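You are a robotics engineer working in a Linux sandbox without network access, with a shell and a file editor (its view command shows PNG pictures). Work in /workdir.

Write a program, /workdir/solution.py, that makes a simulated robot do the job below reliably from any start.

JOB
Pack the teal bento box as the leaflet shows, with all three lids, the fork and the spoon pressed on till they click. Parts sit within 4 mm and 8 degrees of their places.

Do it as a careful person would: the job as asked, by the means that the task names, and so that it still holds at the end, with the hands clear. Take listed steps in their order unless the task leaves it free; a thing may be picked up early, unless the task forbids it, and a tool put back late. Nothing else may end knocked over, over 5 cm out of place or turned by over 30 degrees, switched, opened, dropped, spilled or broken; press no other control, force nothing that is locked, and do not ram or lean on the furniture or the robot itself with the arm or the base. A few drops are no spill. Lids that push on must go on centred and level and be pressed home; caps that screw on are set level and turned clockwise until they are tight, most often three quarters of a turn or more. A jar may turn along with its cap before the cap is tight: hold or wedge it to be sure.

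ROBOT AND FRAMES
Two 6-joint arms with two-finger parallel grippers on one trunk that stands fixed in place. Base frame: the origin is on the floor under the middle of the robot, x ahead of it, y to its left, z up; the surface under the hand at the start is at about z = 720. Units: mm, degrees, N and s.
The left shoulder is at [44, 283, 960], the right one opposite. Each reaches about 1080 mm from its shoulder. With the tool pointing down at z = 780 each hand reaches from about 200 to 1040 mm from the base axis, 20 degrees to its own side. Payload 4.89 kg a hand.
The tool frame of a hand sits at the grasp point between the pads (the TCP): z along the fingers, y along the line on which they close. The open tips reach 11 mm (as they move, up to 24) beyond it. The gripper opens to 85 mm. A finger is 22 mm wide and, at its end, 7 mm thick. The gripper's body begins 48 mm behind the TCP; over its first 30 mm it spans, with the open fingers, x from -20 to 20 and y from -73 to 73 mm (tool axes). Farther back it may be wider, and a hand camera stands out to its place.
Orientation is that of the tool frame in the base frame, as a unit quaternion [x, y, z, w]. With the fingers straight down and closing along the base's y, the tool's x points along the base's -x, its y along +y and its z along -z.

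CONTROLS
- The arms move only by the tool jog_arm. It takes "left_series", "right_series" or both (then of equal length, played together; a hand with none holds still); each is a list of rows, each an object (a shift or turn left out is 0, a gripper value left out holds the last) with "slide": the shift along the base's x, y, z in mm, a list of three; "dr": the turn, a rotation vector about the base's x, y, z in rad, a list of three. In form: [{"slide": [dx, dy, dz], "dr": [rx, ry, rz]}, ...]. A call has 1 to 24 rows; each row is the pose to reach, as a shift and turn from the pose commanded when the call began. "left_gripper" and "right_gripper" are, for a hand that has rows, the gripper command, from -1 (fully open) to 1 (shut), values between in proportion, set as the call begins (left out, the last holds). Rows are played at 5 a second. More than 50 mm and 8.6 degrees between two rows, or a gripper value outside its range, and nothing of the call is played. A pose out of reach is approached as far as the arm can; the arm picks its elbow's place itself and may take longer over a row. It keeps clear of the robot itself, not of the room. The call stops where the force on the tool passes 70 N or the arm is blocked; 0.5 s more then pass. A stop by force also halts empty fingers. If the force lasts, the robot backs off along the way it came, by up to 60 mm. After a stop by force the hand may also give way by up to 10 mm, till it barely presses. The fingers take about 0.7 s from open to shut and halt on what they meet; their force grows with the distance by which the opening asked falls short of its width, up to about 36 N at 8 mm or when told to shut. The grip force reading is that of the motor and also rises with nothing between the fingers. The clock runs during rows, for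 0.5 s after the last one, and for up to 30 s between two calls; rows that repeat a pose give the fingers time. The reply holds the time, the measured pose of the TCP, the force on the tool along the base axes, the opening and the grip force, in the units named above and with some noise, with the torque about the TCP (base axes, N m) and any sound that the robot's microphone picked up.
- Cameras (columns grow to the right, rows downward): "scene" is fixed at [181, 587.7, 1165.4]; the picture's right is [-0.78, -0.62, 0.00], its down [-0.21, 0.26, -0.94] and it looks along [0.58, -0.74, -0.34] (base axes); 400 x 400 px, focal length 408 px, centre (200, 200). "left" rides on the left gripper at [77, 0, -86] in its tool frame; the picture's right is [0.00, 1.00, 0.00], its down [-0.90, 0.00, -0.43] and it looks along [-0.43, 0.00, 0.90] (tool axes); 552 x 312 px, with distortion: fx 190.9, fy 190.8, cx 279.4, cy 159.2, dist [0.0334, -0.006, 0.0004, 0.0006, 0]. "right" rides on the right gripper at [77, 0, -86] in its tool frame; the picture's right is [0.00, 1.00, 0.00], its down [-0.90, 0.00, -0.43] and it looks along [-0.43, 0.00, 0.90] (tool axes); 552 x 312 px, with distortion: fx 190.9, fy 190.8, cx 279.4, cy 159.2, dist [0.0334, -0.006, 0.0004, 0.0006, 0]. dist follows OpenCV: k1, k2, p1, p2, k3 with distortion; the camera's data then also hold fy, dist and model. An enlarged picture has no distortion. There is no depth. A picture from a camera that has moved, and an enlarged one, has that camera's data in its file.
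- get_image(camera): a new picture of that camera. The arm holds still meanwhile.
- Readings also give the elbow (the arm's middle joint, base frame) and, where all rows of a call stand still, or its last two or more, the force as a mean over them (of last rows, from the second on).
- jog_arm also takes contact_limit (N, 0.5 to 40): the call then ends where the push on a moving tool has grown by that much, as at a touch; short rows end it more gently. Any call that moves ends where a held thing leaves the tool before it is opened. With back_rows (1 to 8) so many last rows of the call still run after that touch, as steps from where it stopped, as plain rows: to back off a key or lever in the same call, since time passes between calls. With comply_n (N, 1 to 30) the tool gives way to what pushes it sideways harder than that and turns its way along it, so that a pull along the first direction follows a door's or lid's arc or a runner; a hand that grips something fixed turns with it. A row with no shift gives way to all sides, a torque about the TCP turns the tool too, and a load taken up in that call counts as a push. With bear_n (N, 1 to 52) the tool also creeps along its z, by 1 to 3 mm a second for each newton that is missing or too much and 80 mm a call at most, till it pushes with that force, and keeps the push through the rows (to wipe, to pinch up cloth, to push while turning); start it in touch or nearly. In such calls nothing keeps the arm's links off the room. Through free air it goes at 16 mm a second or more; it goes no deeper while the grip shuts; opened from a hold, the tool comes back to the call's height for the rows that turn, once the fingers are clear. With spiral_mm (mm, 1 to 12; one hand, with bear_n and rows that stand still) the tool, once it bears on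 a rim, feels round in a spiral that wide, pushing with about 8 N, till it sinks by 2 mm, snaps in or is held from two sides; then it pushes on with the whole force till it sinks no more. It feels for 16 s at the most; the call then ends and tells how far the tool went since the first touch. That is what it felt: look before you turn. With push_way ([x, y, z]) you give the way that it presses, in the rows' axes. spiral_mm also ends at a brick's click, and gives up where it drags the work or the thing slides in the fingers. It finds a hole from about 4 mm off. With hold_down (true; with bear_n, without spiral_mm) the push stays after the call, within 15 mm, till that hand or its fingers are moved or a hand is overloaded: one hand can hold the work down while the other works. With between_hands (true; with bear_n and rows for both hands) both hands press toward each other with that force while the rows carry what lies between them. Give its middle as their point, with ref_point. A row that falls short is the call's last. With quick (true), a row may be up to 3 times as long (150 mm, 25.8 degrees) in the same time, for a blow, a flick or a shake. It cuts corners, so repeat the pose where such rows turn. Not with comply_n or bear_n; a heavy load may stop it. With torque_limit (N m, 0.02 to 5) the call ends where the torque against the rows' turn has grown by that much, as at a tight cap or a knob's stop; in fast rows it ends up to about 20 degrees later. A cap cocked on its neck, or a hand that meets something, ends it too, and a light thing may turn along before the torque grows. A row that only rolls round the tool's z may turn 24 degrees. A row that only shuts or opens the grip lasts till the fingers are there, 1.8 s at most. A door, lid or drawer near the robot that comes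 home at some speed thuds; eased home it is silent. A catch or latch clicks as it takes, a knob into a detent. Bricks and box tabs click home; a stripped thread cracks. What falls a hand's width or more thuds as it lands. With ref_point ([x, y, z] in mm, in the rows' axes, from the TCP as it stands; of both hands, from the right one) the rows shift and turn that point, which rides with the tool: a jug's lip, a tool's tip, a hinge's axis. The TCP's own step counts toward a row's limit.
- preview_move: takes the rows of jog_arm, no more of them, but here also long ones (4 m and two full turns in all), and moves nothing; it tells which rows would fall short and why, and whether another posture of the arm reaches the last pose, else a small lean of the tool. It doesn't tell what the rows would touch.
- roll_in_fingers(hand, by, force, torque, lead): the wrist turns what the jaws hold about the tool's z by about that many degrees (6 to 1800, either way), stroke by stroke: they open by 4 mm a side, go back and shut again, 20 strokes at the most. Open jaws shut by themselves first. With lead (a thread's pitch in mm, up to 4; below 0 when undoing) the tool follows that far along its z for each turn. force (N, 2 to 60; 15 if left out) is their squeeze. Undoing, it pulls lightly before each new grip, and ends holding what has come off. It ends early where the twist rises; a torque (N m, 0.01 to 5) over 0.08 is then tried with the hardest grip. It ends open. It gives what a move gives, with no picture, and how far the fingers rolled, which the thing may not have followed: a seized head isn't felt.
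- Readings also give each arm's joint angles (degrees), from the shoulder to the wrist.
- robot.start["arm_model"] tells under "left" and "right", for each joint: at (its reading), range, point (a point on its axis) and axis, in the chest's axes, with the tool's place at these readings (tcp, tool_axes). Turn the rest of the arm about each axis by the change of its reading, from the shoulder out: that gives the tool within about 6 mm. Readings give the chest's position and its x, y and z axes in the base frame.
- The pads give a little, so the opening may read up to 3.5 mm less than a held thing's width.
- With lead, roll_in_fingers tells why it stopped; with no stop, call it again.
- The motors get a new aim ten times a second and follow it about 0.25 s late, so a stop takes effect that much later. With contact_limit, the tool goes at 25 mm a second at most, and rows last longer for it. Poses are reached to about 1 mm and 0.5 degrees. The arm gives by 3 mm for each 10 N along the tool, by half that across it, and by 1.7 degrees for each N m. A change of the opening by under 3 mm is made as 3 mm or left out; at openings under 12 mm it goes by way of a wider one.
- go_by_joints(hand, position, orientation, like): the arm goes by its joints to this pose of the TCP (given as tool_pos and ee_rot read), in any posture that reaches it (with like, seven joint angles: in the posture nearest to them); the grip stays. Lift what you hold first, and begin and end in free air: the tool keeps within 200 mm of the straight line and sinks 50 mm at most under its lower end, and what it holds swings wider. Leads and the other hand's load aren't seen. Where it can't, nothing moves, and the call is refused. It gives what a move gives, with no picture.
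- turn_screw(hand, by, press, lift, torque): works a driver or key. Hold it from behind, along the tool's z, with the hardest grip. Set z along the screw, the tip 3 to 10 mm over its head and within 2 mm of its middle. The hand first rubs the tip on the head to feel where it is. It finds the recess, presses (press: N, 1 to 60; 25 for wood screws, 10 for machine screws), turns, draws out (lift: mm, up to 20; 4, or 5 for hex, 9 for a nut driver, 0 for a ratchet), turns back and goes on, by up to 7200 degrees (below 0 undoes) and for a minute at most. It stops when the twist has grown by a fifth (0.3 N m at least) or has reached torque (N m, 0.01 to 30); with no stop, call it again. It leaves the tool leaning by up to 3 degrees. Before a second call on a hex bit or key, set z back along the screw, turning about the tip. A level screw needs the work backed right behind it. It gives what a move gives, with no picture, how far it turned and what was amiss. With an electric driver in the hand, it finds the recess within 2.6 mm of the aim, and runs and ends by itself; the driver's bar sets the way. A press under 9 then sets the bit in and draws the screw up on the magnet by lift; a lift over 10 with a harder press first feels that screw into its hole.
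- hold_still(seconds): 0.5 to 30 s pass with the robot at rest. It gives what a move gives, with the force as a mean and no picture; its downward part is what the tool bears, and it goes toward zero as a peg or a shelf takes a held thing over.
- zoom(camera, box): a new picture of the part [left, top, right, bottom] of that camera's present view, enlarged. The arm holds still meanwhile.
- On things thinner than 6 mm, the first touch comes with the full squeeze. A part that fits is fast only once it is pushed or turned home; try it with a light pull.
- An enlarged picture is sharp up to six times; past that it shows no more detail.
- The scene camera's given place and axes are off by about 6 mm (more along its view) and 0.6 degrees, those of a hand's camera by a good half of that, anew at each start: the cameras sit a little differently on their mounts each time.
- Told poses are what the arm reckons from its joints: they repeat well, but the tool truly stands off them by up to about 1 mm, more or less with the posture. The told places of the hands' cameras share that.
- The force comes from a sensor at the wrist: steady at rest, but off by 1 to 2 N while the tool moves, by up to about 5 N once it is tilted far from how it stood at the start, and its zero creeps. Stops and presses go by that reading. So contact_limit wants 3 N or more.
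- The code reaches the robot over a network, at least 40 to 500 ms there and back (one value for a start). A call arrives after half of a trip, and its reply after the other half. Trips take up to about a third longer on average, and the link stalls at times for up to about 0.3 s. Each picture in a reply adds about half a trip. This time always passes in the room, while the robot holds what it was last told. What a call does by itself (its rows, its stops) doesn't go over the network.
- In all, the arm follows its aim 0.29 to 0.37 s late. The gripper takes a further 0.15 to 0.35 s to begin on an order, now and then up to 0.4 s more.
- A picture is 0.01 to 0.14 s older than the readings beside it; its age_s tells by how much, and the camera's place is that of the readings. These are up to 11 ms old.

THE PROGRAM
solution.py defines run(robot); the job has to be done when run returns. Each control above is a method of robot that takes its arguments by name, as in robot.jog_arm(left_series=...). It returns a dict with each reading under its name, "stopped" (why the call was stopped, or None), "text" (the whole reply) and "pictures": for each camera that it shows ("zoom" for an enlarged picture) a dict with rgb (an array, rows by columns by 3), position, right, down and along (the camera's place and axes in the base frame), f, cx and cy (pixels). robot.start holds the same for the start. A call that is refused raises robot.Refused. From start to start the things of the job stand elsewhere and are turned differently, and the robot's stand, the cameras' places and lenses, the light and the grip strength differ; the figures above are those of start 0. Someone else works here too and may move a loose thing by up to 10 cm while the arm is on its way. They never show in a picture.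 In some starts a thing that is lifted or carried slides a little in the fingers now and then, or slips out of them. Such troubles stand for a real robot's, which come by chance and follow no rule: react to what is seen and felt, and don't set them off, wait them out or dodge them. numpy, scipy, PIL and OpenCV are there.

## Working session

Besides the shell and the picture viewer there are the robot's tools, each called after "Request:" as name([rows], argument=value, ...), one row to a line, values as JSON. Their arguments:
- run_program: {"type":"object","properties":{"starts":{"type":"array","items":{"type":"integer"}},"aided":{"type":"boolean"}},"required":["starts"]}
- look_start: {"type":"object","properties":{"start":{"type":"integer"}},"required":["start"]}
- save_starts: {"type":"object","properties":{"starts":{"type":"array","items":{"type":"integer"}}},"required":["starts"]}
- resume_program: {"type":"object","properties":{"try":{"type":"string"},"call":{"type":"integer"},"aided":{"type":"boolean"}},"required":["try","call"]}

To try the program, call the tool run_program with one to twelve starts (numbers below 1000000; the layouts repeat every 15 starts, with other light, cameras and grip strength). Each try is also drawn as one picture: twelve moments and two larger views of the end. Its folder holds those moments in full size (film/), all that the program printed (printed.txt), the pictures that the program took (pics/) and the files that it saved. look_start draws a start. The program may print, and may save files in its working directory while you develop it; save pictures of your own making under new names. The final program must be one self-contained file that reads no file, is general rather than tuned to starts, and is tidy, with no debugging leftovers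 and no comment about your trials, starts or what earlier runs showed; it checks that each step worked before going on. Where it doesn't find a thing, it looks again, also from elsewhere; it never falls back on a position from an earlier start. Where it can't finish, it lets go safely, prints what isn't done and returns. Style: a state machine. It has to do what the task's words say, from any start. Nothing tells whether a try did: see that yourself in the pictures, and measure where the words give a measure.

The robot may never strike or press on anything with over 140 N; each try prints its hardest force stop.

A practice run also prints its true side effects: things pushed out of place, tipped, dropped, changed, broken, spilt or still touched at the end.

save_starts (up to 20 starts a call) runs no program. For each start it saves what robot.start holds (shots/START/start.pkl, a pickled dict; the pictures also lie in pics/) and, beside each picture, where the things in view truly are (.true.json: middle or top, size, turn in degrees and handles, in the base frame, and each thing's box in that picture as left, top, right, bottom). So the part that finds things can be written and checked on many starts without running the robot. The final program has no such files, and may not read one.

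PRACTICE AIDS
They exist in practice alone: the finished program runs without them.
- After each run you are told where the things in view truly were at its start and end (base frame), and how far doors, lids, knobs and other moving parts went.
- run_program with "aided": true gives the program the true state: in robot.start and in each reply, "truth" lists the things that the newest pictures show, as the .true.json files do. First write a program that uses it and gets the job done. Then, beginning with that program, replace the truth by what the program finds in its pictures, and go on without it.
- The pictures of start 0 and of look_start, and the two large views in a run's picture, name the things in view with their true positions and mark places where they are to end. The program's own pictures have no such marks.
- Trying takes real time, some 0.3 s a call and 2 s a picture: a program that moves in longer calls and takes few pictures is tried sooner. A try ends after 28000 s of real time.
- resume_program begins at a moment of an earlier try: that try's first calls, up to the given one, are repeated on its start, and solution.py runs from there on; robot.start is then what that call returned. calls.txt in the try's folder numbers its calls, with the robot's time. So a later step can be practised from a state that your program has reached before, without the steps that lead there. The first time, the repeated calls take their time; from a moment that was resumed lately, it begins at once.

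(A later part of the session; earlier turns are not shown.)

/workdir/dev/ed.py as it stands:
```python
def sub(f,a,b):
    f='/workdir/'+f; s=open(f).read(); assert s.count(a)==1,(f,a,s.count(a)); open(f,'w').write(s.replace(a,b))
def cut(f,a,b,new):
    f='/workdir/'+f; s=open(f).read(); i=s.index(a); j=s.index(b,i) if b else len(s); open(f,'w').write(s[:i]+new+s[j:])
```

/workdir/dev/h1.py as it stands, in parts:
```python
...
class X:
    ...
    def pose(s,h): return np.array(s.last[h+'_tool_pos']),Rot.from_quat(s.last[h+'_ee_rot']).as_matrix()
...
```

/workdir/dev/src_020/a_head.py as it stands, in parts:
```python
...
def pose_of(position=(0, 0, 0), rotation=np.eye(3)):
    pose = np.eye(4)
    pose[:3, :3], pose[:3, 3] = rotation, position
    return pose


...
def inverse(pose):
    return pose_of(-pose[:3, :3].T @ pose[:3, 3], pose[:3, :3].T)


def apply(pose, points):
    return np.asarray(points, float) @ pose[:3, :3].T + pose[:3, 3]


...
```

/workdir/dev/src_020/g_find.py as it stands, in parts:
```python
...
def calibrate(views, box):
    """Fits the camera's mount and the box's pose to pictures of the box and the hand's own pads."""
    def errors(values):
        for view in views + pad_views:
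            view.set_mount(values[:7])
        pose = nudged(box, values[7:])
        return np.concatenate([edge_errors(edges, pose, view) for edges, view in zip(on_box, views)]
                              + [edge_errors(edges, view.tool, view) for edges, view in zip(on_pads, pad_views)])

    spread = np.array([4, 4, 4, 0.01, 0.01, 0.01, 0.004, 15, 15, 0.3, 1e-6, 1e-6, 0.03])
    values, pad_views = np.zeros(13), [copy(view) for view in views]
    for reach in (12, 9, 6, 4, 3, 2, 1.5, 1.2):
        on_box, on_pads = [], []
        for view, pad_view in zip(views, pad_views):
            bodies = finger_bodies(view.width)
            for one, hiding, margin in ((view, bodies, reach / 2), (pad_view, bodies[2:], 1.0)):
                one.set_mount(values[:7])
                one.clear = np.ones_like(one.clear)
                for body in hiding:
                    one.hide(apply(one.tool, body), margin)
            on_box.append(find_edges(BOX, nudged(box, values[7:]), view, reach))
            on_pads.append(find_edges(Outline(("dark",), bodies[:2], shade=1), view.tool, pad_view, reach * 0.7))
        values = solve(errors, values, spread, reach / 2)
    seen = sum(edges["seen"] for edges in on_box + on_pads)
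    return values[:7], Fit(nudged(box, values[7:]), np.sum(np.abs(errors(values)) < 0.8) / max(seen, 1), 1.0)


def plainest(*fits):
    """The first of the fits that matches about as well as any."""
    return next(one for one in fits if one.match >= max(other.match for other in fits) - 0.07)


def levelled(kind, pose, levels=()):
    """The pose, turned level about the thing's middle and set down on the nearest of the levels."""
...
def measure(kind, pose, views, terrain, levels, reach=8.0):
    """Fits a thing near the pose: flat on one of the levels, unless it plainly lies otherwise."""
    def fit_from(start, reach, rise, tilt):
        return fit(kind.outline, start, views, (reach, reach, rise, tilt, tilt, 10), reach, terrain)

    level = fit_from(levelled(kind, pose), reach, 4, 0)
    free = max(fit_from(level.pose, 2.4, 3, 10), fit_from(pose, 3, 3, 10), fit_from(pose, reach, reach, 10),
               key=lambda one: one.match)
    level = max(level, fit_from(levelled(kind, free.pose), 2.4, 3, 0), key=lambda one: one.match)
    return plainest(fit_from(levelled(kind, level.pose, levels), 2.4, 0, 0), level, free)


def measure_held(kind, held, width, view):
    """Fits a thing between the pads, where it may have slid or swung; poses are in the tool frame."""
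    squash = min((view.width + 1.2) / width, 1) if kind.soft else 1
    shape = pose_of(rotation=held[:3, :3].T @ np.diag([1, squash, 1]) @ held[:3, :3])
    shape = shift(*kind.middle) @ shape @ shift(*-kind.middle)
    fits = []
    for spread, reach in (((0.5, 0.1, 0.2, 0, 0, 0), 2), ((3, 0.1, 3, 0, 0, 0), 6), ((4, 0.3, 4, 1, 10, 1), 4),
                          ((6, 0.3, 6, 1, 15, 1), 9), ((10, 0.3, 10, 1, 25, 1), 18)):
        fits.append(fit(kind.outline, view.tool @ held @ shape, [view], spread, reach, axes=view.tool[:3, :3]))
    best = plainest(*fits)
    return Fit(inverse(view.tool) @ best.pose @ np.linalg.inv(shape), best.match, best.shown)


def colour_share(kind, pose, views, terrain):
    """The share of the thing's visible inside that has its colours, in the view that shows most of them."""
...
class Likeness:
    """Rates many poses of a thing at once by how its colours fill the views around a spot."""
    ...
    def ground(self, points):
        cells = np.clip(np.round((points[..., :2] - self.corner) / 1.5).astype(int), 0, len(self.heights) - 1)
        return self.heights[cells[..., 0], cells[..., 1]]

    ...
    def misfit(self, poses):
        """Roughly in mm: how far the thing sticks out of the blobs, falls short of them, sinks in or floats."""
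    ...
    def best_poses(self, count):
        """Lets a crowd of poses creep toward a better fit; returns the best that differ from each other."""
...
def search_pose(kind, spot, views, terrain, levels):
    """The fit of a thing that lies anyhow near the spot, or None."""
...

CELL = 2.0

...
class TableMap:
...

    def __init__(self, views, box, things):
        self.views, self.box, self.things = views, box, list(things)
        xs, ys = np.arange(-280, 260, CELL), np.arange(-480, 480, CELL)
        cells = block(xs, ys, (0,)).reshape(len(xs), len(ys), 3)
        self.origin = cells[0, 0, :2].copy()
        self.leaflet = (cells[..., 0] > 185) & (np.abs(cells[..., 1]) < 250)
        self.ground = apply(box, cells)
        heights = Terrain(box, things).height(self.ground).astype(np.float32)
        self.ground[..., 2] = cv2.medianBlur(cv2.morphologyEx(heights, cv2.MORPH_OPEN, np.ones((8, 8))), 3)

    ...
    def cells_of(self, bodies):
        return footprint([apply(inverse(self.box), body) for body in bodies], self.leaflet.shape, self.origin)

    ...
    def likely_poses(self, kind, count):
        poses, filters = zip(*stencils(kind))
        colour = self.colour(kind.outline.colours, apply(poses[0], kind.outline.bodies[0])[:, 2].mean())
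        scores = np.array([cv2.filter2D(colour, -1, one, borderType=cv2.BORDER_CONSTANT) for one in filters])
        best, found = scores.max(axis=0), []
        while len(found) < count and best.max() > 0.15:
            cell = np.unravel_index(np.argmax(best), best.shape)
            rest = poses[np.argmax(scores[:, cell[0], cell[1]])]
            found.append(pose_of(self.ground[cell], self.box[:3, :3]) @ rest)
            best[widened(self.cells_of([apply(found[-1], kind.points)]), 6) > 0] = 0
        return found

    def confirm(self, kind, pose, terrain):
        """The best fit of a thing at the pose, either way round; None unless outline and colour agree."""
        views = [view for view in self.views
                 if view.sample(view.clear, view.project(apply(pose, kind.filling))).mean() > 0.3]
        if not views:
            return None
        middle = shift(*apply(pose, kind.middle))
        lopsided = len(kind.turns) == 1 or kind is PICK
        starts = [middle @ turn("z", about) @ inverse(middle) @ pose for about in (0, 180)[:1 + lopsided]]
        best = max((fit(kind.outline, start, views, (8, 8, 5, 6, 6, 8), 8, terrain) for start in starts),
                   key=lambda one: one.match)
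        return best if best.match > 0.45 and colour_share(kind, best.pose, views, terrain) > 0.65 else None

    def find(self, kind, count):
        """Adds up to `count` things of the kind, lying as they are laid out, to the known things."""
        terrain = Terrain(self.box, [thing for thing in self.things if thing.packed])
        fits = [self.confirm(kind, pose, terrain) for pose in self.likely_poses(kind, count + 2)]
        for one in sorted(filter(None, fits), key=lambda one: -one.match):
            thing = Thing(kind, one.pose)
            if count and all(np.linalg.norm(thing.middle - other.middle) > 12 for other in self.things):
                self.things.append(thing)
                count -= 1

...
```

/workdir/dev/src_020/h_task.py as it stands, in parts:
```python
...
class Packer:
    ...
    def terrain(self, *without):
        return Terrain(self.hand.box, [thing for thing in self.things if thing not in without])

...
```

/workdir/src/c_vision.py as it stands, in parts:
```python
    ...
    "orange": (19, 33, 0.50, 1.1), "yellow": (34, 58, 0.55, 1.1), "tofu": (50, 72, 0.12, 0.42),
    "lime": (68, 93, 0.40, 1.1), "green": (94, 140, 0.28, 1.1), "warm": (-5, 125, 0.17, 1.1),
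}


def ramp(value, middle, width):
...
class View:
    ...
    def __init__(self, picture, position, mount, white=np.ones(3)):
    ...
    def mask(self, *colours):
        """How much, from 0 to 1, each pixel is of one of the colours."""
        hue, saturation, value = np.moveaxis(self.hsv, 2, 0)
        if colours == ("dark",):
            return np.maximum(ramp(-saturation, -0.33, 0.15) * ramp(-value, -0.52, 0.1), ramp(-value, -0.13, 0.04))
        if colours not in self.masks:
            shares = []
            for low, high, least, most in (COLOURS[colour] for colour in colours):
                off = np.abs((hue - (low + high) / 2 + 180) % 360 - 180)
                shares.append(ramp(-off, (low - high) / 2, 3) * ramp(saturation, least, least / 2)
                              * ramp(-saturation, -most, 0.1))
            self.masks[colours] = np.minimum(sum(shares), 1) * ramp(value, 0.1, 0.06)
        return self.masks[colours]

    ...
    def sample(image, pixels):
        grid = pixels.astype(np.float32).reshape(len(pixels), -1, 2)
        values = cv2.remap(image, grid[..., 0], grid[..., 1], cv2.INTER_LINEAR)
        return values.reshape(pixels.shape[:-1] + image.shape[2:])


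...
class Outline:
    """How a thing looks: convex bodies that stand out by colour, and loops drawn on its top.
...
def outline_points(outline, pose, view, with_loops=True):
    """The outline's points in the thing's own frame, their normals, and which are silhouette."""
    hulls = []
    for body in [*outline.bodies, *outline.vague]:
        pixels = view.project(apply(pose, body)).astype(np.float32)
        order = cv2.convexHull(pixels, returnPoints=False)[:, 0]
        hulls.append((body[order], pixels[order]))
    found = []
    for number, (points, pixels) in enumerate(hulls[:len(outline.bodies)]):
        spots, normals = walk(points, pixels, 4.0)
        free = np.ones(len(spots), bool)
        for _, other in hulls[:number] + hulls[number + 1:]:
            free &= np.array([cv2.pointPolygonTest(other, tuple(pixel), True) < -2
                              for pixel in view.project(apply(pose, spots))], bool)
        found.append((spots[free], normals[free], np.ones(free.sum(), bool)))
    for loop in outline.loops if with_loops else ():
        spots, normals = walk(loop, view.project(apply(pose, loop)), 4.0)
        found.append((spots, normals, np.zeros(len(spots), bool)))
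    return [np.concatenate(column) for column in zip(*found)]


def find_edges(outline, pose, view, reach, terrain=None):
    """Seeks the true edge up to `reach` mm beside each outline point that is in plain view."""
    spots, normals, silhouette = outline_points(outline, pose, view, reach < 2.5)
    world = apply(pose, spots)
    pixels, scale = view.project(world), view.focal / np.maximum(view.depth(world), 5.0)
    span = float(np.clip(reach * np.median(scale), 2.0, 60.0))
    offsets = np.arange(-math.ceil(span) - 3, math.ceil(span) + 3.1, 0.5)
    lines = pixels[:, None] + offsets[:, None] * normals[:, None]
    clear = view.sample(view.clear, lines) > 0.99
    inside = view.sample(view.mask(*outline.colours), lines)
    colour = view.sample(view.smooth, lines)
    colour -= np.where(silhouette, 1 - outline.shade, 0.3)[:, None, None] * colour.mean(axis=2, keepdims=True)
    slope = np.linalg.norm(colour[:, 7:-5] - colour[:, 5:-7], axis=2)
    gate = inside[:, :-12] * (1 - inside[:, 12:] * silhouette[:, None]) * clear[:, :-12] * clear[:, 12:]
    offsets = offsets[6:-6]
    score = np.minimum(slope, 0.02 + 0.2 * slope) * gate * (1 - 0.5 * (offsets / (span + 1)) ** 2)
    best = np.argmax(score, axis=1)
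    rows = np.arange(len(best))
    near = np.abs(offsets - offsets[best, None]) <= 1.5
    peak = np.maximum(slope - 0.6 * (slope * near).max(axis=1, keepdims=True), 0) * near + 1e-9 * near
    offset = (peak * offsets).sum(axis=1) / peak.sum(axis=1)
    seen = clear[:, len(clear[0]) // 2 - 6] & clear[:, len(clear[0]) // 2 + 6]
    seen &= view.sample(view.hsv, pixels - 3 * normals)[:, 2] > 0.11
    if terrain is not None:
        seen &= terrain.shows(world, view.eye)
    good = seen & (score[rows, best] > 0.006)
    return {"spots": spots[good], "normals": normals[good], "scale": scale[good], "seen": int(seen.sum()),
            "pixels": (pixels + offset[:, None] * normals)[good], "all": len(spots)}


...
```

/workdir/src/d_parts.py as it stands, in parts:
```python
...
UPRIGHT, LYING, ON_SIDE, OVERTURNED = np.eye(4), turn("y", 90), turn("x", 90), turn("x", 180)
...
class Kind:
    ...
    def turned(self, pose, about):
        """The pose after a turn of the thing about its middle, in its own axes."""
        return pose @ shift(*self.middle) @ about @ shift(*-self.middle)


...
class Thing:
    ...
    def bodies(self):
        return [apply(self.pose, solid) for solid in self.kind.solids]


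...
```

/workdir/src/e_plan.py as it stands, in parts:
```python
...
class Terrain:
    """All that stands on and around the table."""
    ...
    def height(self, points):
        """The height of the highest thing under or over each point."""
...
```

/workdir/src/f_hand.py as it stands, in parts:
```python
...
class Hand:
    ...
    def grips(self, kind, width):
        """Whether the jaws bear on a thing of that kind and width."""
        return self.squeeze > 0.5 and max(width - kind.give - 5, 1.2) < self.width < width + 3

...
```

```bash
cd /workdir; cat dev/dbg.py dev/build.sh dev/x_stop.py dev/ed.py dev/lg.sh dev/vf.py dev/lib.py; cat dev/t1.py dev/t7.py dev/t4.py dev/t8.py
```

```text
# ---- development only ----
import pickle as _pk, re as _re, time as _time
_shots=[]; _fits=[]; _log=open('log.txt','w'); _S={}
def _p(*a):
    print('%4d'%_S['r'].n,*a,file=_log,flush=True)
_picture=Hand.picture
class _Spy:
    def __init__(s,r): s._r=r; s.start=r.start; s.Refused=r.Refused; s.last=r.start; s.n=0; s.truth={}; _S['r']=s
    def __getattr__(s,k):
        f=getattr(s._r,k)
        def g(**kw):
            s.last=r=f(**kw); s.n+=1
            if k=='zoom' and 'heard' in r['text']: _p('   ZOOM heard',[l for l in r['text'].split('\n') if 'heard' in l])
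            if k!='zoom':
                h='left' if 'left_series' in kw else 'right'
                extra=[l for l in r['text'].split('\n') if l and not _re.match(r'(t:|left_|right_|chest|truth|\w+ joints allow)',l)]
                if extra or 'contact_limit' in kw or 'bear_n' in kw or (_S.get('state') in ('grasp','release') and len(kw.get(h+'_series',()))==4):
                    _p('    ',h[0],{a:b for a,b in kw.items() if 'series' not in a and 'gripper' not in a},np.array(r[h+'_tool_pos']),'F',np.array(r[h+'_contact_force']),'w',r[h+'_grip_width'],r[h+'_grasp_force'],_re.sub(r'\(\w+ hand\)|; the commanded pose is now the measured one|the force on the tool changed by as much as was asked|: ; the commanded pose now lies.*got|; the commanded pose now lies.*got','',' | '.join(extra))[:300])
            return r
        return g
def _pic(self,*b):
    v=_picture(self,*b); p=dict(self.robot.last['pictures']['zoom'])
    p['jpg']=cv2.imencode('.png',np.asarray(p.pop('rgb')))[1]
    v.no=len(_shots)
    _shots.append(dict(p=p,pos=v.tool[:3,3].copy(),mount=self.mount.copy(),white=self.white,w=self.width,hand=self.name,call=self.robot.n,truth=self.robot.last.get('truth'),state=_S.get('state')))
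    return v
Hand.picture=_pic
_kinds={k:v for k,v in list(globals().items()) if isinstance(v,Kind)}
def _oname(o): return next((k for k,v in _kinds.items() if v.outline is o),'BOX')
def _desc(a,b):
    return '%s rot %s'%(b[:3,3]-a[:3,3],np.degrees(turn_between(a,b)))
_fit=fit
def fit(outline,pose,views,spread,reach,*a,**k):
    r=_fit(outline,pose,views,spread,reach,*a,**k)
    if _S.get('state') not in ('survey','seek_box'):
        _fits.append(dict(kind=_oname(outline),start=pose,pose=r.pose,views=[v.no for v in views],match=r.match,state=_S.get('state'),step=_S.get('step')))
        if _S.get('deep',0)==0: _p('     fit#%d'%(len(_fits)-1),_oname(outline),[v.no for v in views],'m %.2f sh %.2f'%(r.match,r.shown),r.pose[:3,3],'lean %.1f'%lean(r.pose),'d',_desc(pose,r.pose))
    return r
def _quiet(name):
    f=globals()[name]
    def g(*a,**k):
        n=len(_fits); _S['deep']=1
        try: r=f(*a,**k)
        finally: _S['deep']=0
        F=_fits[n:]; i=next((j for j,x in enumerate(F) if x['match']==r.match and (name!='measure' or x['pose'] is r.pose)),0)
        if F: _p('     fit#%d'%(n+i),name,F[i]['views'],'m',' '.join(('*' if j==i else '')+'%.0f'%(100*x['match']) for j,x in enumerate(F)),'sh %.2f'%r.shown,F[i]['pose'][:3,3],'lean %.1f'%lean(F[i]['pose']),'d',_desc(a[1] if name=='measure' else F[0]['start'],F[i]['pose']))
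        return r
    globals()[name]=g
_quiet('measure'); _quiet('measure_held')
_search=search_pose; _searches=[]
def search_pose(kind,spot,views,terrain,levels):
    P=_S['packer']; _searches.append(dict(kind=next(k for k,v in _kinds.items() if v is kind),spot=spot,views=[v.no for v in views],box=P.hand.box,levels=levels,call=P.robot.n,
        others=[(next(k for k,v in _kinds.items() if v is t.kind),t.pose) for t in P.things if t is not P.thing and not t.vague]))
    return _search(kind,spot,views,terrain,levels)
def _wrap(name):
    f=getattr(Packer,name)
    def g(self):
        _S['state']=name; _S['packer']=self; _S['step']=self.step.name if self.step else ''; t=_time.process_time()
        if name not in('choose','judge'): _p(name)
        try: nxt=f(self)
        except Exception as e:
            _p('  !!',repr(e)); raise
        finally:
            if _time.process_time()-t>4: _p('  cpu %.0fs'%(_time.process_time()-t))
        if name=='choose' and nxt in(self.sight,self.grasp):
            m=self.move; _p('=====',self.step.name,'try',self.step.tries,'LR'[m.side<0],'cost %.1f'%m.cost,'staged'*m.staged,('PASS w%.0f%s'%(m.onward.width,'s'*m.onward.staged) if m.onward else ''),'w',m.width,'room %.1f'%m.room,'tilt %.0f %.0f'%(lean(self.thing.pose@m.grasp@DOWN),lean(m.place@m.grasp@DOWN)),self.thing.middle)
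        if name=='survey': _p('  found',[(t.kind.name[:6],*t.middle.round().astype(int).tolist()) for t in self.things if not t.packed and (t.vague or self.surveys==1)])
        if name=='calibrate_cameras':
            for h in self.hands.values(): _p(h.name,h.mount[:3],np.degrees(h.mount[3:6]),100*h.mount[6:],h.box[:3,3],heading(h.box))
        
        if name=='release': _p('  left at',_desc(self.move.place,self.thing.pose))
        if name=='judge': _p('  judged',self.thing.kind.name,np.array(self.errors_of(self.thing,self.step)) if self.thing.kind is self.step.kind else '',self.thing.packed,'->',nxt.__name__)
        if name=='examine':
            th=self.thing; T=[t for t in self.robot.last.get('truth') or _shots[-1]['truth'] or [] if 'centre' in t]; T=sorted(T,key=lambda t:np.linalg.norm(t['centre']-th.middle)+100*(th.kind.name.split()[-1] not in t['name']))
            _p('  examined',th.kind.name,nxt.__name__,th.middle,'lean %.0f'%lean(th.pose),'TRUE',*([T[0][k] for k in('name','centre','tilt','yaw')] if T else ''))
        if name in('make_room','put_aside','recover'): _p('  ->',nxt and nxt.__name__,self.thing and self.thing.kind.name)
        if name=='inspect': _p('  undone',[s.name for s in self.steps if s.thing is None][:3])
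        if _S.get('stop') and _S['stop'](self,name): return None
        return nxt
    g.__name__=name; setattr(Packer,name,g)
for _n in ('seek_box calibrate_cameras survey choose sight grasp carry set_down release press check recover finish inspect make_room put_aside examine judge hand_over').split():
    if hasattr(Packer,_n): _wrap(_n)
_run=run
def run(robot):
    np.set_printoptions(precision=1,suppress=True,linewidth=200)
    _S['r']=spy=_Spy(robot); import os; _p(os.getcwd())
    try: _run(spy)
    finally: _pk.dump(_shots,open('shots.pkl','wb')); _pk.dump(_fits,open('fits.pkl','wb')); _pk.dump(_searches,open('searches.pkl','wb')); _log.close()
#!/bin/bash
cd /workdir; cat src/[a-y]_*.py > solution.py
[ "$1" = final ] || cat dev/dbg.py $1 >> solution.py
python -m py_compile solution.py && wc -l solution.py; rm -rf __pycache__
def _stop(self,name):
    return self.troubles>=6 or (self.step is not None and self.step.tries>=7) or self.robot.n>1000
_S['stop']=_stop
def sub(f,a,b):
    f='/workdir/'+f; s=open(f).read(); assert s.count(a)==1,(f,a,s.count(a)); open(f,'w').write(s.replace(a,b))
def cut(f,a,b,new):
    f='/workdir/'+f; s=open(f).read(); i=s.index(a); j=s.index(b,i) if b else len(s); open(f,'w').write(s[:i]+new+s[j:])
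#!/bin/bash
# lg.sh run [from] [to]
awk -v a=${2:-0} -v b=${3:-99999} '$1>=a && $1<=b' /workdir/runs/$1/log.txt | grep -vE '^ *[0-9]+ (sight|grasp|carry|set_down|release|check)$' | sed -E 's/ +/ /g; s/\[ /[/g; s/ \]/]/g; s/\{.contact_limit.: ([0-9.]+)\}/cl\1/; s/ \{\}//; s/stopped in //' | cut -c1-${W:-170}
import sys; sys.path.insert(0,'/workdir/dev')
from lib import *
# vf.py run fitno...   draws the fits ; 'sN' = plain shot N
run=sys.argv[1]; V=shots(run); F=pickle.load(open(f'/workdir/runs/{run}/fits.pkl','rb')); ims=[]
for a in sys.argv[2:]:
    if a[0]=='s': im=show(V[int(a[1:])]); cv2.putText(im,a,(3,12),0,.45,(0,0,255),1); ims.append(im); continue
    f=F[int(a)]; o=BOX if f['kind']=='BOX' else globals()[f['kind']].outline
    for n in f['views']:
        im=draw(V[n],o,f['pose']); cv2.putText(im,f'{a}:{n}',(3,12),0,.45,(0,0,255),1); ims.append(im)
grid(ims,3)
import pickle,sys,numpy as np,cv2
np.set_printoptions(precision=2,suppress=True,linewidth=160)
import glob
for _f in sorted(glob.glob('/workdir/src/[a-y]_*.py')): exec(compile(open(_f).read(),_f,'exec'))
def load(run): return pickle.load(open(f'/workdir/runs/{run}/pics.pkl','rb'))
def draw(view,outline,pose,reach=2,s=1):
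    im=(np.clip(view.rgb,0,1)*255).astype('u1')[...,::-1].copy()
    im[view.clear<1]=im[view.clear<1]//2+np.array([60,0,60],'u1')
    im=cv2.resize(im,None,fx=s,fy=s)
    sp,_,_=outline_points(outline,pose,view)
    for u in view.project(apply(pose,sp)): cv2.circle(im,tuple(int(round((a+.5)*s-.5)) for a in u),0,(255,255,255),1+(s>1))
    e=find_edges(outline,pose,view,reach)
    for u in e['pixels']: cv2.circle(im,tuple(int(round((a+.5)*s-.5)) for a in u),0,(0,0,0),1)
    return im
def grid(ims,n,out='/tmp/m.png'):
    H=max(i.shape[0] for i in ims);W=max(i.shape[1] for i in ims)
    o=np.zeros((H*((len(ims)+n-1)//n),W*n,3),np.uint8)
    for k,i in enumerate(ims): o[k//n*H:k//n*H+i.shape[0],k%n*W:k%n*W+i.shape[1]]=i
    cv2.imwrite(out,o)
def mortho(view,pose,xr,yr,s=4,grid=10):
    import ortho
    p=dict(position=view.eye,right=view.pose[:3,0],down=view.pose[:3,1],along=view.pose[:3,2],f=view.focal,cx=view.centre[0]+.5,cy=view.centre[1]+.5,rgb=(np.clip(view.rgb,0,1)*255).astype('u1'))
    return ortho.ortho(p,pose[:3,3],pose[:3,0],pose[:3,1],xr,yr,s,grid)
def shapefit(mk,shape0,sspread,pose0,pspread,views,mount=None,reaches=(10,6,3,1.5,1,1),mspread=None):
    """fit shape params + pose (+ mount); outline points are re-linearised via the shape's numeric derivative"""
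    ns=len(shape0); x=np.r_[np.zeros(6),shape0,mount if mount is not None else []]
    prior=np.r_[np.zeros(6),shape0,np.zeros(6) if mount is not None else []]
    sp=np.r_[pspread,sspread,([4,4,4,.01,.01,.01] if mspread is None else mspread) if mount is not None else []]
    for reach in reaches:
        if mount is not None:
            for v in views: v.set_mount(x[-6:])
        o=mk(*x[6:6+ns]); pose=nudged(pose0,x[:6])
        E=[find_edges(o,pose,v,reach) for v in views]
        V0=np.vstack(list(o.bodies)+list(o.loops)); D=[]
        for k in range(ns):
            y=x[6:6+ns].copy(); y[k]+=1e-3; o2=mk(*y); D.append((np.vstack(list(o2.bodies)+list(o2.loops))-V0)/1e-3)
        DE=[]
        for e in E:
            d=np.linalg.norm(e['spots'][:,None]-V0,axis=2)
            # on a segment between two vertices: find the pair
            W=np.zeros_like(d)
            for i in range(len(d)):
                c=np.argsort(d[i])[:min(len(V0),250)]; a=c[0]
                u=V0[c]-V0[a]; L=np.linalg.norm(u,axis=1)+1e-9; t=np.clip(u@(e['spots'][i]-V0[a])/L**2,0,1)
                r=np.linalg.norm(V0[a]+t[:,None]*u-e['spots'][i],axis=1); j=np.argmin(r)
                W[i,a]+=1-t[j]; W[i,c[j]]+=t[j]
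            DE.append(np.array([W@dk for dk in D]).reshape(ns,len(d),3))
        x0=x.copy()
        def err(x):
            out=[]
            for v,e,de in zip(views,E,DE):
                if mount is not None: v.set_mount(x[-6:])
                e2=dict(e); e2['spots']=e['spots']+np.tensordot(x[6:6+ns]-x0[6:6+ns],de,1)
                out.append(edge_errors(e2,nudged(pose0,x[:6]),v))
            return np.concatenate(out)
        x=solve(err,x,sp,reach/2,prior)
    r=err(x)
    return nudged(pose0,x[:6]),x[6:6+ns],x[6+ns:],(np.median(abs(r)),len(r),sum(e['seen'] for e in E))
M0=np.r_[-1.05,-0.05,-4.3,np.radians([.125,-.37,-.18]),0.0005]
def mkview(p,h='right',m=M0,white=np.ones(3)):
    v=View(p,p['state'][h+'_tool_pos'],m,white); v.w=p['state'][h+'_grip_width']; return v
def tri(vs,px):
    A=np.zeros((3,3));b=np.zeros(3);L=[]
    for v,u in zip(vs,px):
        d=unit(v.pose[:3,:3]@np.r_[(np.array(u)-v.centre)/v.focal,1]); Q=np.eye(3)-np.outer(d,d); A+=Q;b+=Q@v.eye;L.append((Q,v.eye))
    x=np.linalg.solve(A,b); return x,[round(float(np.linalg.norm(Q@(x-e))),2) for Q,e in L]
def shots(run):
    out=[]
    for s in pickle.load(open(f'/workdir/runs/{run}/shots.pkl','rb')):
        p=dict(s['p']); p['rgb']=cv2.imdecode(p['jpg'],1)
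        v=View(p,s['pos'],s['mount'],s['white']); v.width=s['w']; v.hand=s['hand']; v.call=s['call']; v.truth=s['truth']
        for body in finger_bodies(v.width): v.hide(apply(v.tool,body),1.5)
        out.append(v)
    return out
def show(v):
    im=(np.clip(v.rgb,0,1)*255).astype('u1')[...,::-1].copy(); im[v.clear<1]=im[v.clear<1]//2+np.array([60,0,60],'u1'); return im
import sys,json,time; sys.path.insert(0,'/workdir/dev')
from lib import *
NAMES={'divider':DIVIDER,'tofu':TOFU_POT,'pepper':PEPPER_POT,'pot lid':POT_LID,'carrot':CARROT_CUP,'broccoli':BROCCOLI_CUP,'wrap':WRAP,'pick':PICK,'bento lid':BIG_LID,'ice':ICE_PACK,'fork':FORK,'spoon':SPOON}
def layout(s):
    T={}
    for f in glob.glob(f'shots/{s}/pics/*.true.json'):
        d=json.load(open(f)); d=d if isinstance(d,list) else d.get('things',d)
        for t in d: T[(t['name'],tuple(t.get('centre',t.get('top',()))))]=t
    th=[]
    for t in T.values():
        k=[v for n,v in NAMES.items() if n in t['name']]
        if not k or 'pusher' in t['name']: continue
        k=k[0]; c=np.array(t['centre']); y=t['yaw']
        if k is DIVIDER: R=turn('z',y+90)
        elif k is PICK: R=turn('z',y-90)@turn('y',90)
        elif k is BIG_LID: R=turn('z',y+180)
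        elif k in(FORK,SPOON): R=turn('z',y+180)
        else: R=turn('z',y)
        p=shift(*c)@R@shift(*-k.middle)
        if k is not PICK and t['tilt']>2: p[2,3]=729
        if k is PICK: p[2,3]=(735.35 if c[2]>730 else 726.35)
        elif k not in (FORK,SPOON): p[2,3]=729 if p[2,3]>724 else 720
        th.append(Thing(k,p))
    f=[t for t in th if t.kind is FORK]
    d=[t for t in th if t.kind is DIVIDER]
    B=shift(f[0].middle[0]+100,f[0].middle[1]+276,729) if f else shift(d[0].middle[0]-20,min(t.middle[1] for t in d)-360,729)
    return B,th
if __name__=='__main__':
  for s in map(int,sys.argv[1:]):
    B,th=layout(s); L=B@shift(z=42.7)@turn('z',90)
    S=[(DIVIDER,B@shift(0,-37,3)),(DIVIDER,B@shift(0,37,3)),(PEPPER_POT,B@shift(37,-75,3)),(TOFU_POT,B@shift(-37,-75,3)),(POT_LID,B@shift(37,-75,24.3)),(POT_LID,B@shift(-37,-75,24.3)),(CARROT_CUP,B@shift(37,0,3)),(BROCCOLI_CUP,B@shift(-37,0,3)),(WRAP,B@shift(37,75,3)),(WRAP,B@shift(-37,75,3)),(PICK,B@shift(37,75,15)),(PICK,B@shift(-37,75,15)),(BIG_LID,L),(ICE_PACK,L@shift(0,-49,11)),(FORK,L@shift(-1,32,15)),(SPOON,L@shift(-1,64,15))]
    out=[];t0=time.time()
    for k,pl in S:
        c=[t for t in th if t.kind is k and not t.packed]
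        if not c: out.append(k.name[:5]+':?'); th.append(Thing(k,pl,True)); continue
        ms=[(plan_move(k,t.pose,pl,B,Terrain(B,[o for o in th if o is not t])),t) for t in c]
        ms=[m for m in ms if m[0]]
        if not ms: out.append(k.name[:5]+':NONE'); t=c[0]
        else:
            m,t=min(ms,key=lambda m:m[0].cost)
            out.append('%s:%s%.0f%s/%.0f'%(k.name[:5],'LR'[m.side<0],m.cost,'s'*m.staged,lean(m.place@m.grasp@DOWN))+'/%.1f'%rate_poses(m.side,(m.place@m.grasp)[None],m.width+LEAVING_GAP,Terrain(B,[o for o in th if o is not t]))[1][0])
        t.pose=pl@shift(z=-8*(k is PICK));t.packed=True
    print(s,B[:2,3],'%.0fs'%(time.time()-t0),' '.join(out),flush=True)
import sys; sys.path.insert(0,'/workdir/dev')
from t1 import *
for s in (2,6):
    B,th=layout(s)
    for k,pl,poses in ((DIVIDER,B@shift(0,-37,4),[B@shift(0,10,8)@DIVIDER.settled(ON_SIDE), B@shift(5,-20,8)@DIVIDER.settled(turn('y',-15)@turn('x',-90)),B@shift(0,-200,0)@turn('z',70)@DIVIDER.settled(ON_SIDE)]),
                 (PEPPER_POT,B@shift(37,-75,4),[B@shift(0,10,8)@PEPPER_POT.settled(LYING),B@shift(0,10,8)@PEPPER_POT.settled(OVERTURNED),B@shift(-130,-120,0)@PEPPER_POT.settled(OVERTURNED)]),
                 (POT_LID,B@shift(37,-75,26),[B@shift(-130,-120,0)@POT_LID.settled(OVERTURNED),B@shift(0,10,8)@POT_LID.settled(OVERTURNED)]),
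                 (SPOON,B@shift(z=42.7)@turn('z',90)@shift(-1,64,15),[B@shift(-130,-120,0)@SPOON.settled(OVERTURNED)]),
                 (ICE_PACK,B@shift(z=42.7)@turn('z',90)@shift(0,-49,11),[B@shift(-130,-120,0)@ICE_PACK.settled(ON_SIDE)])):
        ter=Terrain(B,[t for t in th if t.kind is not k and t.middle[1]>B[1,3]+130])
        for p in poses:
            t0=time.time(); m=plan_move(k,p,pl,B,ter)
            d=m and ('LR'[m.side<0],round(m.cost),m.width,'st'*m.staged,'tilt %.0f'%tilt_of(p@m.grasp))
            if m and m.onward: d+=('PASS','st'*m.onward.staged,'meet %.0f %.0f'%(tilt_of(m.place@m.grasp),tilt_of(m.place@m.onward.grasp)),m.place[:3,3].round(),'final %.0f'%tilt_of(m.onward.place@m.onward.grasp),m.grasp[:3,3].round(),m.onward.grasp[:3,3].round())
            print(s,k.name,round(lean(p)),'%.0fs'%(time.time()-t0),*(d or ['None']),flush=True)
import sys,time; sys.path.insert(0,'/workdir/dev')
from lib import *
from t1 import NAMES
for run in sys.argv[1:]:
  V=shots(run); vs=[V[i] for i in (6,7,8,9,15,16,17,18)]
  T={}
  for v in V:
    for t in v.truth or []: T[(t['name'],tuple(t.get('centre',())))]=t
  f=[t for t in T.values() if 'fork' in t['name']][0]
  B=shift(f['centre'][0]+100,f['centre'][1]+276,729)
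  t0=time.time(); M=TableMap(vs,B,[])
  for k in SEARCH_ORDER: M.find(k,sum(s.kind is k for s in leaflet_steps()))
  o=[]
  for th in M.things:
    tr=np.array([t['centre'] for t in T.values() if any(k is th.kind and nm in t['name'] for nm,k in NAMES.items())])
    o.append('%s %.0f'%(th.kind.name,np.linalg.norm(th.middle-tr,axis=1).min()))
  print(len(o),'%.0fs'%(time.time()-t0),', '.join(o))
import sys; sys.path.insert(0,'/workdir/dev')
from lib import *
for s in (16,17,18,19,20,21,24):
    run=f'020_start{s}'; V=shots(run); F=pickle.load(open(f'runs/{run}/fits.pkl','rb'))
    def st(v,P):
        h=v.sample(v.hsv,np.round(v.project(P))); hu=(h[:,0]+180)%360-180
        return 'h%.0f..%.0f s%.2f v%.2f'%(*np.percentile(hu,[10,90]),np.median(h[:,1]),np.median(h[:,2]))
    done=set()
    for f in F:
        if f['kind']=='PICK' and f['state'] in('carry','check') and f['views'][0] not in done and 'pick' in f['step'] and lean(f['start'])<5:
            done.add(f['views'][0]); v=V[f['views'][0]]; p=f['start']
            if f['state']=='carry': print(s,'held',v.call,'stem',st(v,apply(p,block((0,),(0,),np.arange(3,18)))),'head',st(v,apply(p,block((0,),(0,),np.arange(24,31)))))
            else:
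                t=min((t for t in v.truth if 'pick' in t['name']),key=lambda t:np.linalg.norm(t['centre']-p[:3,3])); c=np.array(t['centre'])
                R=np.vstack([circle(r,3.7) for r in np.arange(12,19,.5)])+c; h=v.sample(v.hsv,np.round(v.project(R))); hu=(h[:,0]+180)%360-180; m=(abs(hu)<18)&(h[:,1]>.5)
                print(s,'seat',v.call,'head',st(v,c+np.vstack([circle(3,z,8) for z in (9,11,13)])),'top',st(v,c+circle(2,17.5,8)),'stripe h%.0f..%.0f s%.2f v%.2f'%(*np.percentile(hu[m],[10,90]),np.median(h[m,1]),np.median(h[m,2])))
```

```bash
cd /workdir; ls runs | tail -20; cat dev/x_grip.py; for s in 32 47 62 77; do echo == $s; W=200 dev/lg.sh 022_start$s | sed -n '1,400p' | grep -vE "fit#|found|calib" | head -24; done
```

```text
020_start17
020_start18
020_start19
020_start20
020_start21
020_start24
021_start21
021_start36
021_start51
021_start66
021_start81
021_start96
022_start107
022_start122
022_start137
022_start32
022_start47
022_start62
022_start77
022_start92
def run(robot):
    import os
    np.set_printoptions(precision=1,suppress=True,linewidth=200)
    _S['r']=r=_Spy(robot); n=int(os.getcwd().split('start')[-1]); rng=np.random.default_rng(n)
    H={s:Hand(r,nm) for s,nm in((1,'left'),(-1,'right'))}
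    for h in H.values(): h.slide(shift(430,450*h.side,1030)@DOWN,40,opening=0)
    h=H[1]; _p('WRAP strength',h.squeeze); h.slide(shift(600,150,1080)@DOWN,40,opening=85); h.picture(5,5,547,309)
    W=[t for t in r.last['truth'] if 'wrap' in t['name']]
    schemes=[(39.5,),(38,),(43,39.5),(36,)]
    for i,w in enumerate(W[:2]):
        sc=schemes[(n//15)%4]; c=np.array(w['centre'])
        tool=shift(c[0],c[1],c[2]-12.7)@turn('z',90)@jaw_pose(42,10,25,0)
        h.slide(shift(z=90)@tool,40,opening=58); h.slide(tool); out=[]
        for k in range(40):
            for o in sc: st=h.play([h.pose]*4,o)
            out.append((h.width,h.squeeze,bool(st)))
            h.play([tool]*3+[shift(*rng.uniform(-.8,.8,2))@tool],rng.uniform(50,60))
        _p('WRAP',sc,'w %.1f'%np.median([o[0] for o in out]),'F',np.array([np.median([o[1] for o in out[j:j+5]]) for j in range(0,40,5)]),'odd',[(j,)+o for j,o in enumerate(out) if o[2] or o[1]>4.5])
        h.slide(shift(z=90)@tool,40); h.look_at(c+circle(30,0))
    _pk.dump(_shots,open('shots.pkl','wb'))
== 32
 2 WRAP strength 16.5
 126 WRAP (43, 39.5) w 40.2 F [1.1 1.6 1.2 1.4 1.1 1.8 1.1 1.3] odd []
 141 l [704.9 126.9 760.2] F [0.7 -0.3 0.2] w 39.2 0.1 row 4 : the held thing left the tool
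 250 WRAP (43, 39.5) w 39.9 F [1. 1. 1.1 1.1 0. 0.1 0.5 0.1] odd [(3, 39.2, 0.1, True)]
== 47
 2 WRAP strength 28.3
 11 l [610.4 295.8 760.9] F [0.5 -0.7 -0.3] w 39.2 4.9 row 4 : the held thing left the tool
 17 l [610.7 295.4 761.1] F [0.1 0.2 0.1] w 36.8 3.0 row 4 : the held thing left the tool
 19 l [611.5 294.8 760.6] F [-0.3 -0.4 -0.5] w 36.8 2.4 row 4 : the held thing left the tool
 25 l [611. 295.9 759.6] F [-0.1 -0.3 -0.3] w 37.2 1.7 row 4 : the held thing left the tool
 39 l [610.8 294.8 761.] F [0.4 -0.2 -0.3] w 46.1 0.0 row 4 : the held thing left the tool
 43 l [611.4 295.1 760.6] F [0.3 -0.6 -0.8] w 38.4 0.5 row 4 : the held thing left the tool
 47 l [610.5 294.4 760.6] F [-0.4 -0.5 1.2] w 36.4 1.7 row 4 : the held thing left the tool
 49 l [611.2 294.9 760.7] F [0.1 -0.2 0.3] w 36.4 1.7 row 4 : the held thing left the tool
 51 l [611.3 295.9 760.9] F [0.5 -0.3 -0.3] w 36.4 0.1 row 4 : the held thing left the tool
 86 WRAP (36,) w 36.6 F [2.5 2.4 1.9 1.5 1.4 2.1 1.8 2.] odd [(2, 39.2, 4.9, True), (5, 36.8, 3.0, True), (6, 36.8, 2.4, True), (9, 37.2, 1.7, True), (16, 46.1, 0.0, True), (18, 38.4, 0.5, True), (20,
 97 l [705.9 129.2 761.] F [-0.7 -1. -0.8] w 37.2 2.4 row 4 : the held thing left the tool
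 103 l [706.9 128.8 760.1] F [-0.5 -0.7 -0.4] w 36.8 2.1 row 4 : the held thing left the tool
 111 l [705.4 128.8 761.7] F [-0.4 -0.8 -0.3] w 36.8 2.8 row 4 : the held thing left the tool
 129 l [706.2 127.7 759.6] F [-1.1 -0.6 -0.3] w 36.4 0.2 row 4 : the held thing left the tool
 139 l [705.1 128.3 761.] F [-1.1 -0.4 -0.7] w 36.0 0.3 row 4 : the held thing left the tool
 170 WRAP (36,) w 36.6 F [2.9 2.6 2.5 2.3 1.7 1.6 1.6 2.] odd [(3, 37.2, 2.4, True), (6, 36.8, 2.1, True), (10, 36.8, 2.8, True), (19, 36.4, 0.2, True), (24, 36.0, 0.3, True)]
== 62
 2 WRAP strength 33.4
 86 WRAP (39.5,) w 39.2 F [0. 0.1 0.1 0.1 0. 0. 0. 0.] odd []
 95 l [706.5 129.2 761.1] F [-0.8 -0.9 -0.9] w 45.6 1.5 row 4 : the held thing left the tool
 101 l [706.9 128.5 760.6] F [-0.8 -0.4 0.4] w 40.8 0.1 row 4 : the held thing left the tool
 170 WRAP (39.5,) w 40.0 F [0.9 0.9 0.9 1.2 0. 0. 0. 0.] odd [(2, 45.6, 1.5, True), (5, 40.8, 0.1, True)]
== 77
 2 WRAP strength 35.8
 25 l [610.5 295.2 761.1] F [-0.1 0. 0.6] w 47.6 0.2 row 4 : the held thing left the tool
 47 l [611.8 294.3 761.] F [0.2 0.1 0.4] w 40.8 0.0 row 4 : the held thing left the tool
 73 l [611.4 295.1 760.2] F [0.2 -0.2 0.2] w 38.0 0.1 row 4 : the held thing left the tool
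 86 WRAP (38,) w 38.4 F [2. 1.7 2.1 1.7 1.8 2. 2.2 0.1] odd [(9, 47.6, 0.2, True), (20, 40.8, 0.0, True), (33, 38.0, 0.1, True)]
 90 l [706.6 128.5 772.7] F [-0.2 0.1 0.1] w 56.4 0.0 stops so far: 1, the hardest at 70 N | row 5 : the force on the tool passed its limit at 70 N (the readings are from after the stop)
 91 l [706.6 128.5 772.5] F [0.3 0.2 0.1] w 38.4 0.2 stops so far: 1, the hardest at 70 N
 92 l [705.3 127.3 761.1] F [0. -0.2 0.5] w 53.6 0.0 stops so far: 1, the hardest at 70 N
 93 l [705.2 127.1 761.1] F [-0.1 0. 0.1] w 38.4 0.1 stops so far: 1, the hardest at 70 N
 94 l [705.6 129.1 761.2] F [0.1 0.2 0.5] w 57.6 0.2 stops so far: 1, the hardest at 70 N
 95 l [705.6 129. 761.2] F [0. 0.2 0.2] w 38.4 0.1 stops so far: 1, the hardest at 70 N
 96 l [706.6 128.4 760.9] F [-0.1 -0.2 0.2] w 60.4 0.1 stops so far: 1, the hardest at 70 N
 97 l [706.5 128.4 760.9] F [0. 0.2 0.4] w 38.4 0.0 stops so far: 1, the hardest at 70 N
 98 l [704.6 128.2 761.2] F [0.1 -0.1 0.2] w 58.4 0.1 stops so far: 1, the hardest at 70 N
 99 l [704.6 128.1 761.1] F [0.2 0. 0.2] w 38.4 0.0 stops so far: 1, the hardest at 70 N
 100 l [706.3 128.1 761.] F [0.1 -0.1 0.1] w 58.4 0.0 stops so far: 1, the hardest at 70 N
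 101 l [706.3 128.2 761.] F [-0.1 -0.1 0.1] w 38.4 0.1 stops so far: 1, the hardest at 70 N
 102 l [705.4 128.9 761.] F [-0.1 -0.2 0.] w 52.4 0.0 stops so far: 1, the hardest at 70 N
 103 l [705.4 128.9 761.] F [0. 0.2 0.] w 38.4 0.0 stops so far: 1, the hardest at 70 N
 104 l [706.2 128.3 761.1] F [0.3 -0.3 -0.2] w 56.4 0.0 stops so far: 1, the hardest at 70 N
 105 l [706.8 127.7 761.1] F [0.1 -0.1 -0.3] w 38.4 0.1 stops so far: 1, the hardest at 70 N
 106 l [706. 128.1 761.] F [0.1 -0.1 0.] w 50.4 0.1 stops so far: 1, the hardest at 70 N
 107 l [706.1 128.2 761.] F [-0.2 -0.3 0.1] w 38.4 0.0 stops so far: 1, the hardest at 70 N
 108 l [706.8 127.4 761.2] F [0. -0.3 -0.3] w 52.4 0.0 stops so far: 1, the hardest at 70 N
```

```bash
cd /workdir; cat > /tmp/e.py <<'EOF'
import sys; sys.path.insert(0,'/workdir/dev')
from ed import *
V='src/c_vision.py'; G='src/g_find.py'; H='src/f_hand.py'
sub(V,'''    seen &= view.sample(view.hsv, pixels - 3 * normals)[:, 2] > 0.11
''','''    if outline.colours != DARK:
        seen &= view.sample(view.hsv, pixels - 3 * normals)[:, 2] > 0.11
''')
sub(V,'''"warm": (-5, 125, 0.17, 1.1),
}
''','''"warm": (-5, 125, 0.17, 1.1),
}
DARK = ("dark",)
''')
sub(V,'if colours == ("dark",):','if colours == DARK:')
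sub(G,'Outline(("dark",), bodies[:2], shade=1)','Outline(DARK, bodies[:2], shade=1)')
sub(V,'''        found.append((spots[free], normals[free], np.ones(free.sum(), bool)))
''','''        free[0] |= not free.any()
        found.append((spots[free], normals[free], np.ones(free.sum(), bool)))
''')
sub(G,'''    return next(one for one in fits if one.match >= max(other.match for other in fits) - 0.07)
''','''    best = max(one.match for one in fits)
    return next(one for one in fits if one.match >= best - 0.05 - 0.3 * (1 - best))
''')
sub(G,'''    return plainest(fit_from(levelled(kind, level.pose, levels), 2.4, 0, 0), level, free)
''','''    possible = [one for one in (level, free) if apply(one.pose, kind.points)[:, 2].min() > min(levels) - 2.5]
    return plainest(fit_from(levelled(kind, level.pose, levels), 2.4, 0, 0), *possible)
''')
sub(G,'if kind.soft else 1','if kind.give else 1')
cut(G,'def search_pose(','CELL = 2.0','''def search_pose(kind, spot, views, terrain, levels, hints=()):
    """The fit of a thing that lies at one of the hinted poses, or else anyhow near the spot; or None."""
    likeness = Likeness(kind, spot, views, terrain)
    if not likeness.sights:
        return None
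    hinted = [measure(kind, hint, views, terrain, [hint[2, 3]], 4.0) for hint in hints]
    hinted = [one for one in hinted if one.match > 0.4 and colour_share(kind, one.pose, views, terrain) > 0.8]
    starts = [kind.turned(pose, about) for pose in likeness.best_poses(4) for about in (UPRIGHT, OVERTURNED)
              if not kind.reversible or (pose @ about)[2, 2] >= 0]
    fits = [measure(kind, start, views, terrain, levels, 4.0) for start in starts]
    misfits = likeness.misfit(np.array([one.pose for one in fits]))
    scores = [one.match for one in hinted] + [one.match - misfit / 8 + 0.02 * one.pose[2, 2] for one, misfit in zip(fits, misfits)]
    return (hinted + fits)[np.argmax(scores)] if max(scores) > 0.15 else None


''')
sub(G,'''    def __init__(self, views, box, things):
        self.views, self.box, self.things = views, box, list(things)
''','''    def __init__(self, views, board, box, things):
        self.views, self.board, self.things = views, board, list(things)
        self.terrain = Terrain(board, box, things)
''')
sub(G,'''        self.ground = apply(box, cells)
        heights = Terrain(box, things).height(self.ground).astype(np.float32)
''','''        self.ground = apply(board, cells)
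        heights = self.terrain.height(self.ground).astype(np.float32)
''')
sub(G,'apply(inverse(self.box), body)','apply(inverse(self.board), body)')
sub(G,'pose_of(self.ground[cell], self.box[:3, :3])','pose_of(self.ground[cell], self.board[:3, :3])')
sub(G,'def confirm(self, kind, pose, terrain):','def confirm(self, kind, pose):')
sub(G,'(8, 8, 5, 6, 6, 8), 8, terrain) for start','(8, 8, 5, 6, 6, 8), 8, self.terrain) for start')
sub(G,'colour_share(kind, best.pose, views, terrain) > 0.65','colour_share(kind, best.pose, views, self.terrain) > 0.65')
sub(G,'''        terrain = Terrain(self.box, [thing for thing in self.things if thing.packed])
        fits = [self.confirm(kind, pose, terrain) for''','''        fits = [self.confirm(kind, pose) for''')
sub(H,'max(width - kind.give - 5, 1.2)','max(width - kind.give - 7.5, 1.2)')
EOF
python /tmp/e.py; grep -n "soft\|hand.box\|\.box" src/[a-g]*.py
```

```text
src/d_parts.py:62:    A soft one is squeezed by `give` mm only.
src/f_hand.py:63:        """Shuts the jaws on the thing, and tells whether they have it. A soft one is pinched as lightly as will do."""
```

```bash
cd /workdir; grep -h "heard" runs/01[89]*/log.txt runs/020*/log.txt | sed -E 's/.*(heard[^|]*).*/\1/' | sort | uniq -c | sort -rn | head; grep -h "fit#.* \(PEPPER_POT\|TOFU_POT\|WRAP\|BIG_LID\) \[[0-9]*\] " runs/020*/log.txt runs/019*/log.txt | awk '{print $3,$6,$8}' | sort | awk '{a[$1]=a[$1]" "$2"/"$3} END{for(k in a)print k,a[k]}' | cut -c1-600
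```

```text
     31 heard: snap 
      4 heard: snap
TOFU_POT  0.00/0.00 0.86/0.27 0.86/0.47 0.87/0.25 0.88/0.25 0.89/0.25 0.89/0.28 0.89/0.29 0.91/0.27 0.91/0.38 0.91/0.42 0.93/0.48 0.94/0.28
PEPPER_POT  0.00/0.00 0.54/0.20 0.62/0.25 0.66/0.39 0.69/0.37 0.80/0.39 0.84/0.26 0.85/0.37 0.85/0.38 0.86/0.23 0.88/0.25 0.88/0.26 0.89/0.25
WRAP  0.50/0.49 0.58/0.44 0.58/0.52 0.59/0.47 0.61/0.51 0.63/0.49 0.63/0.63 0.66/0.49 0.67/0.46 0.87/0.57 0.89/0.62 0.90/0.59 0.91/0.58 0.93/0.62 0.93/0.62 0.95/0.57 0.96/0.62 0.99/0.63 1.00/0.60 1.00/0.61
```

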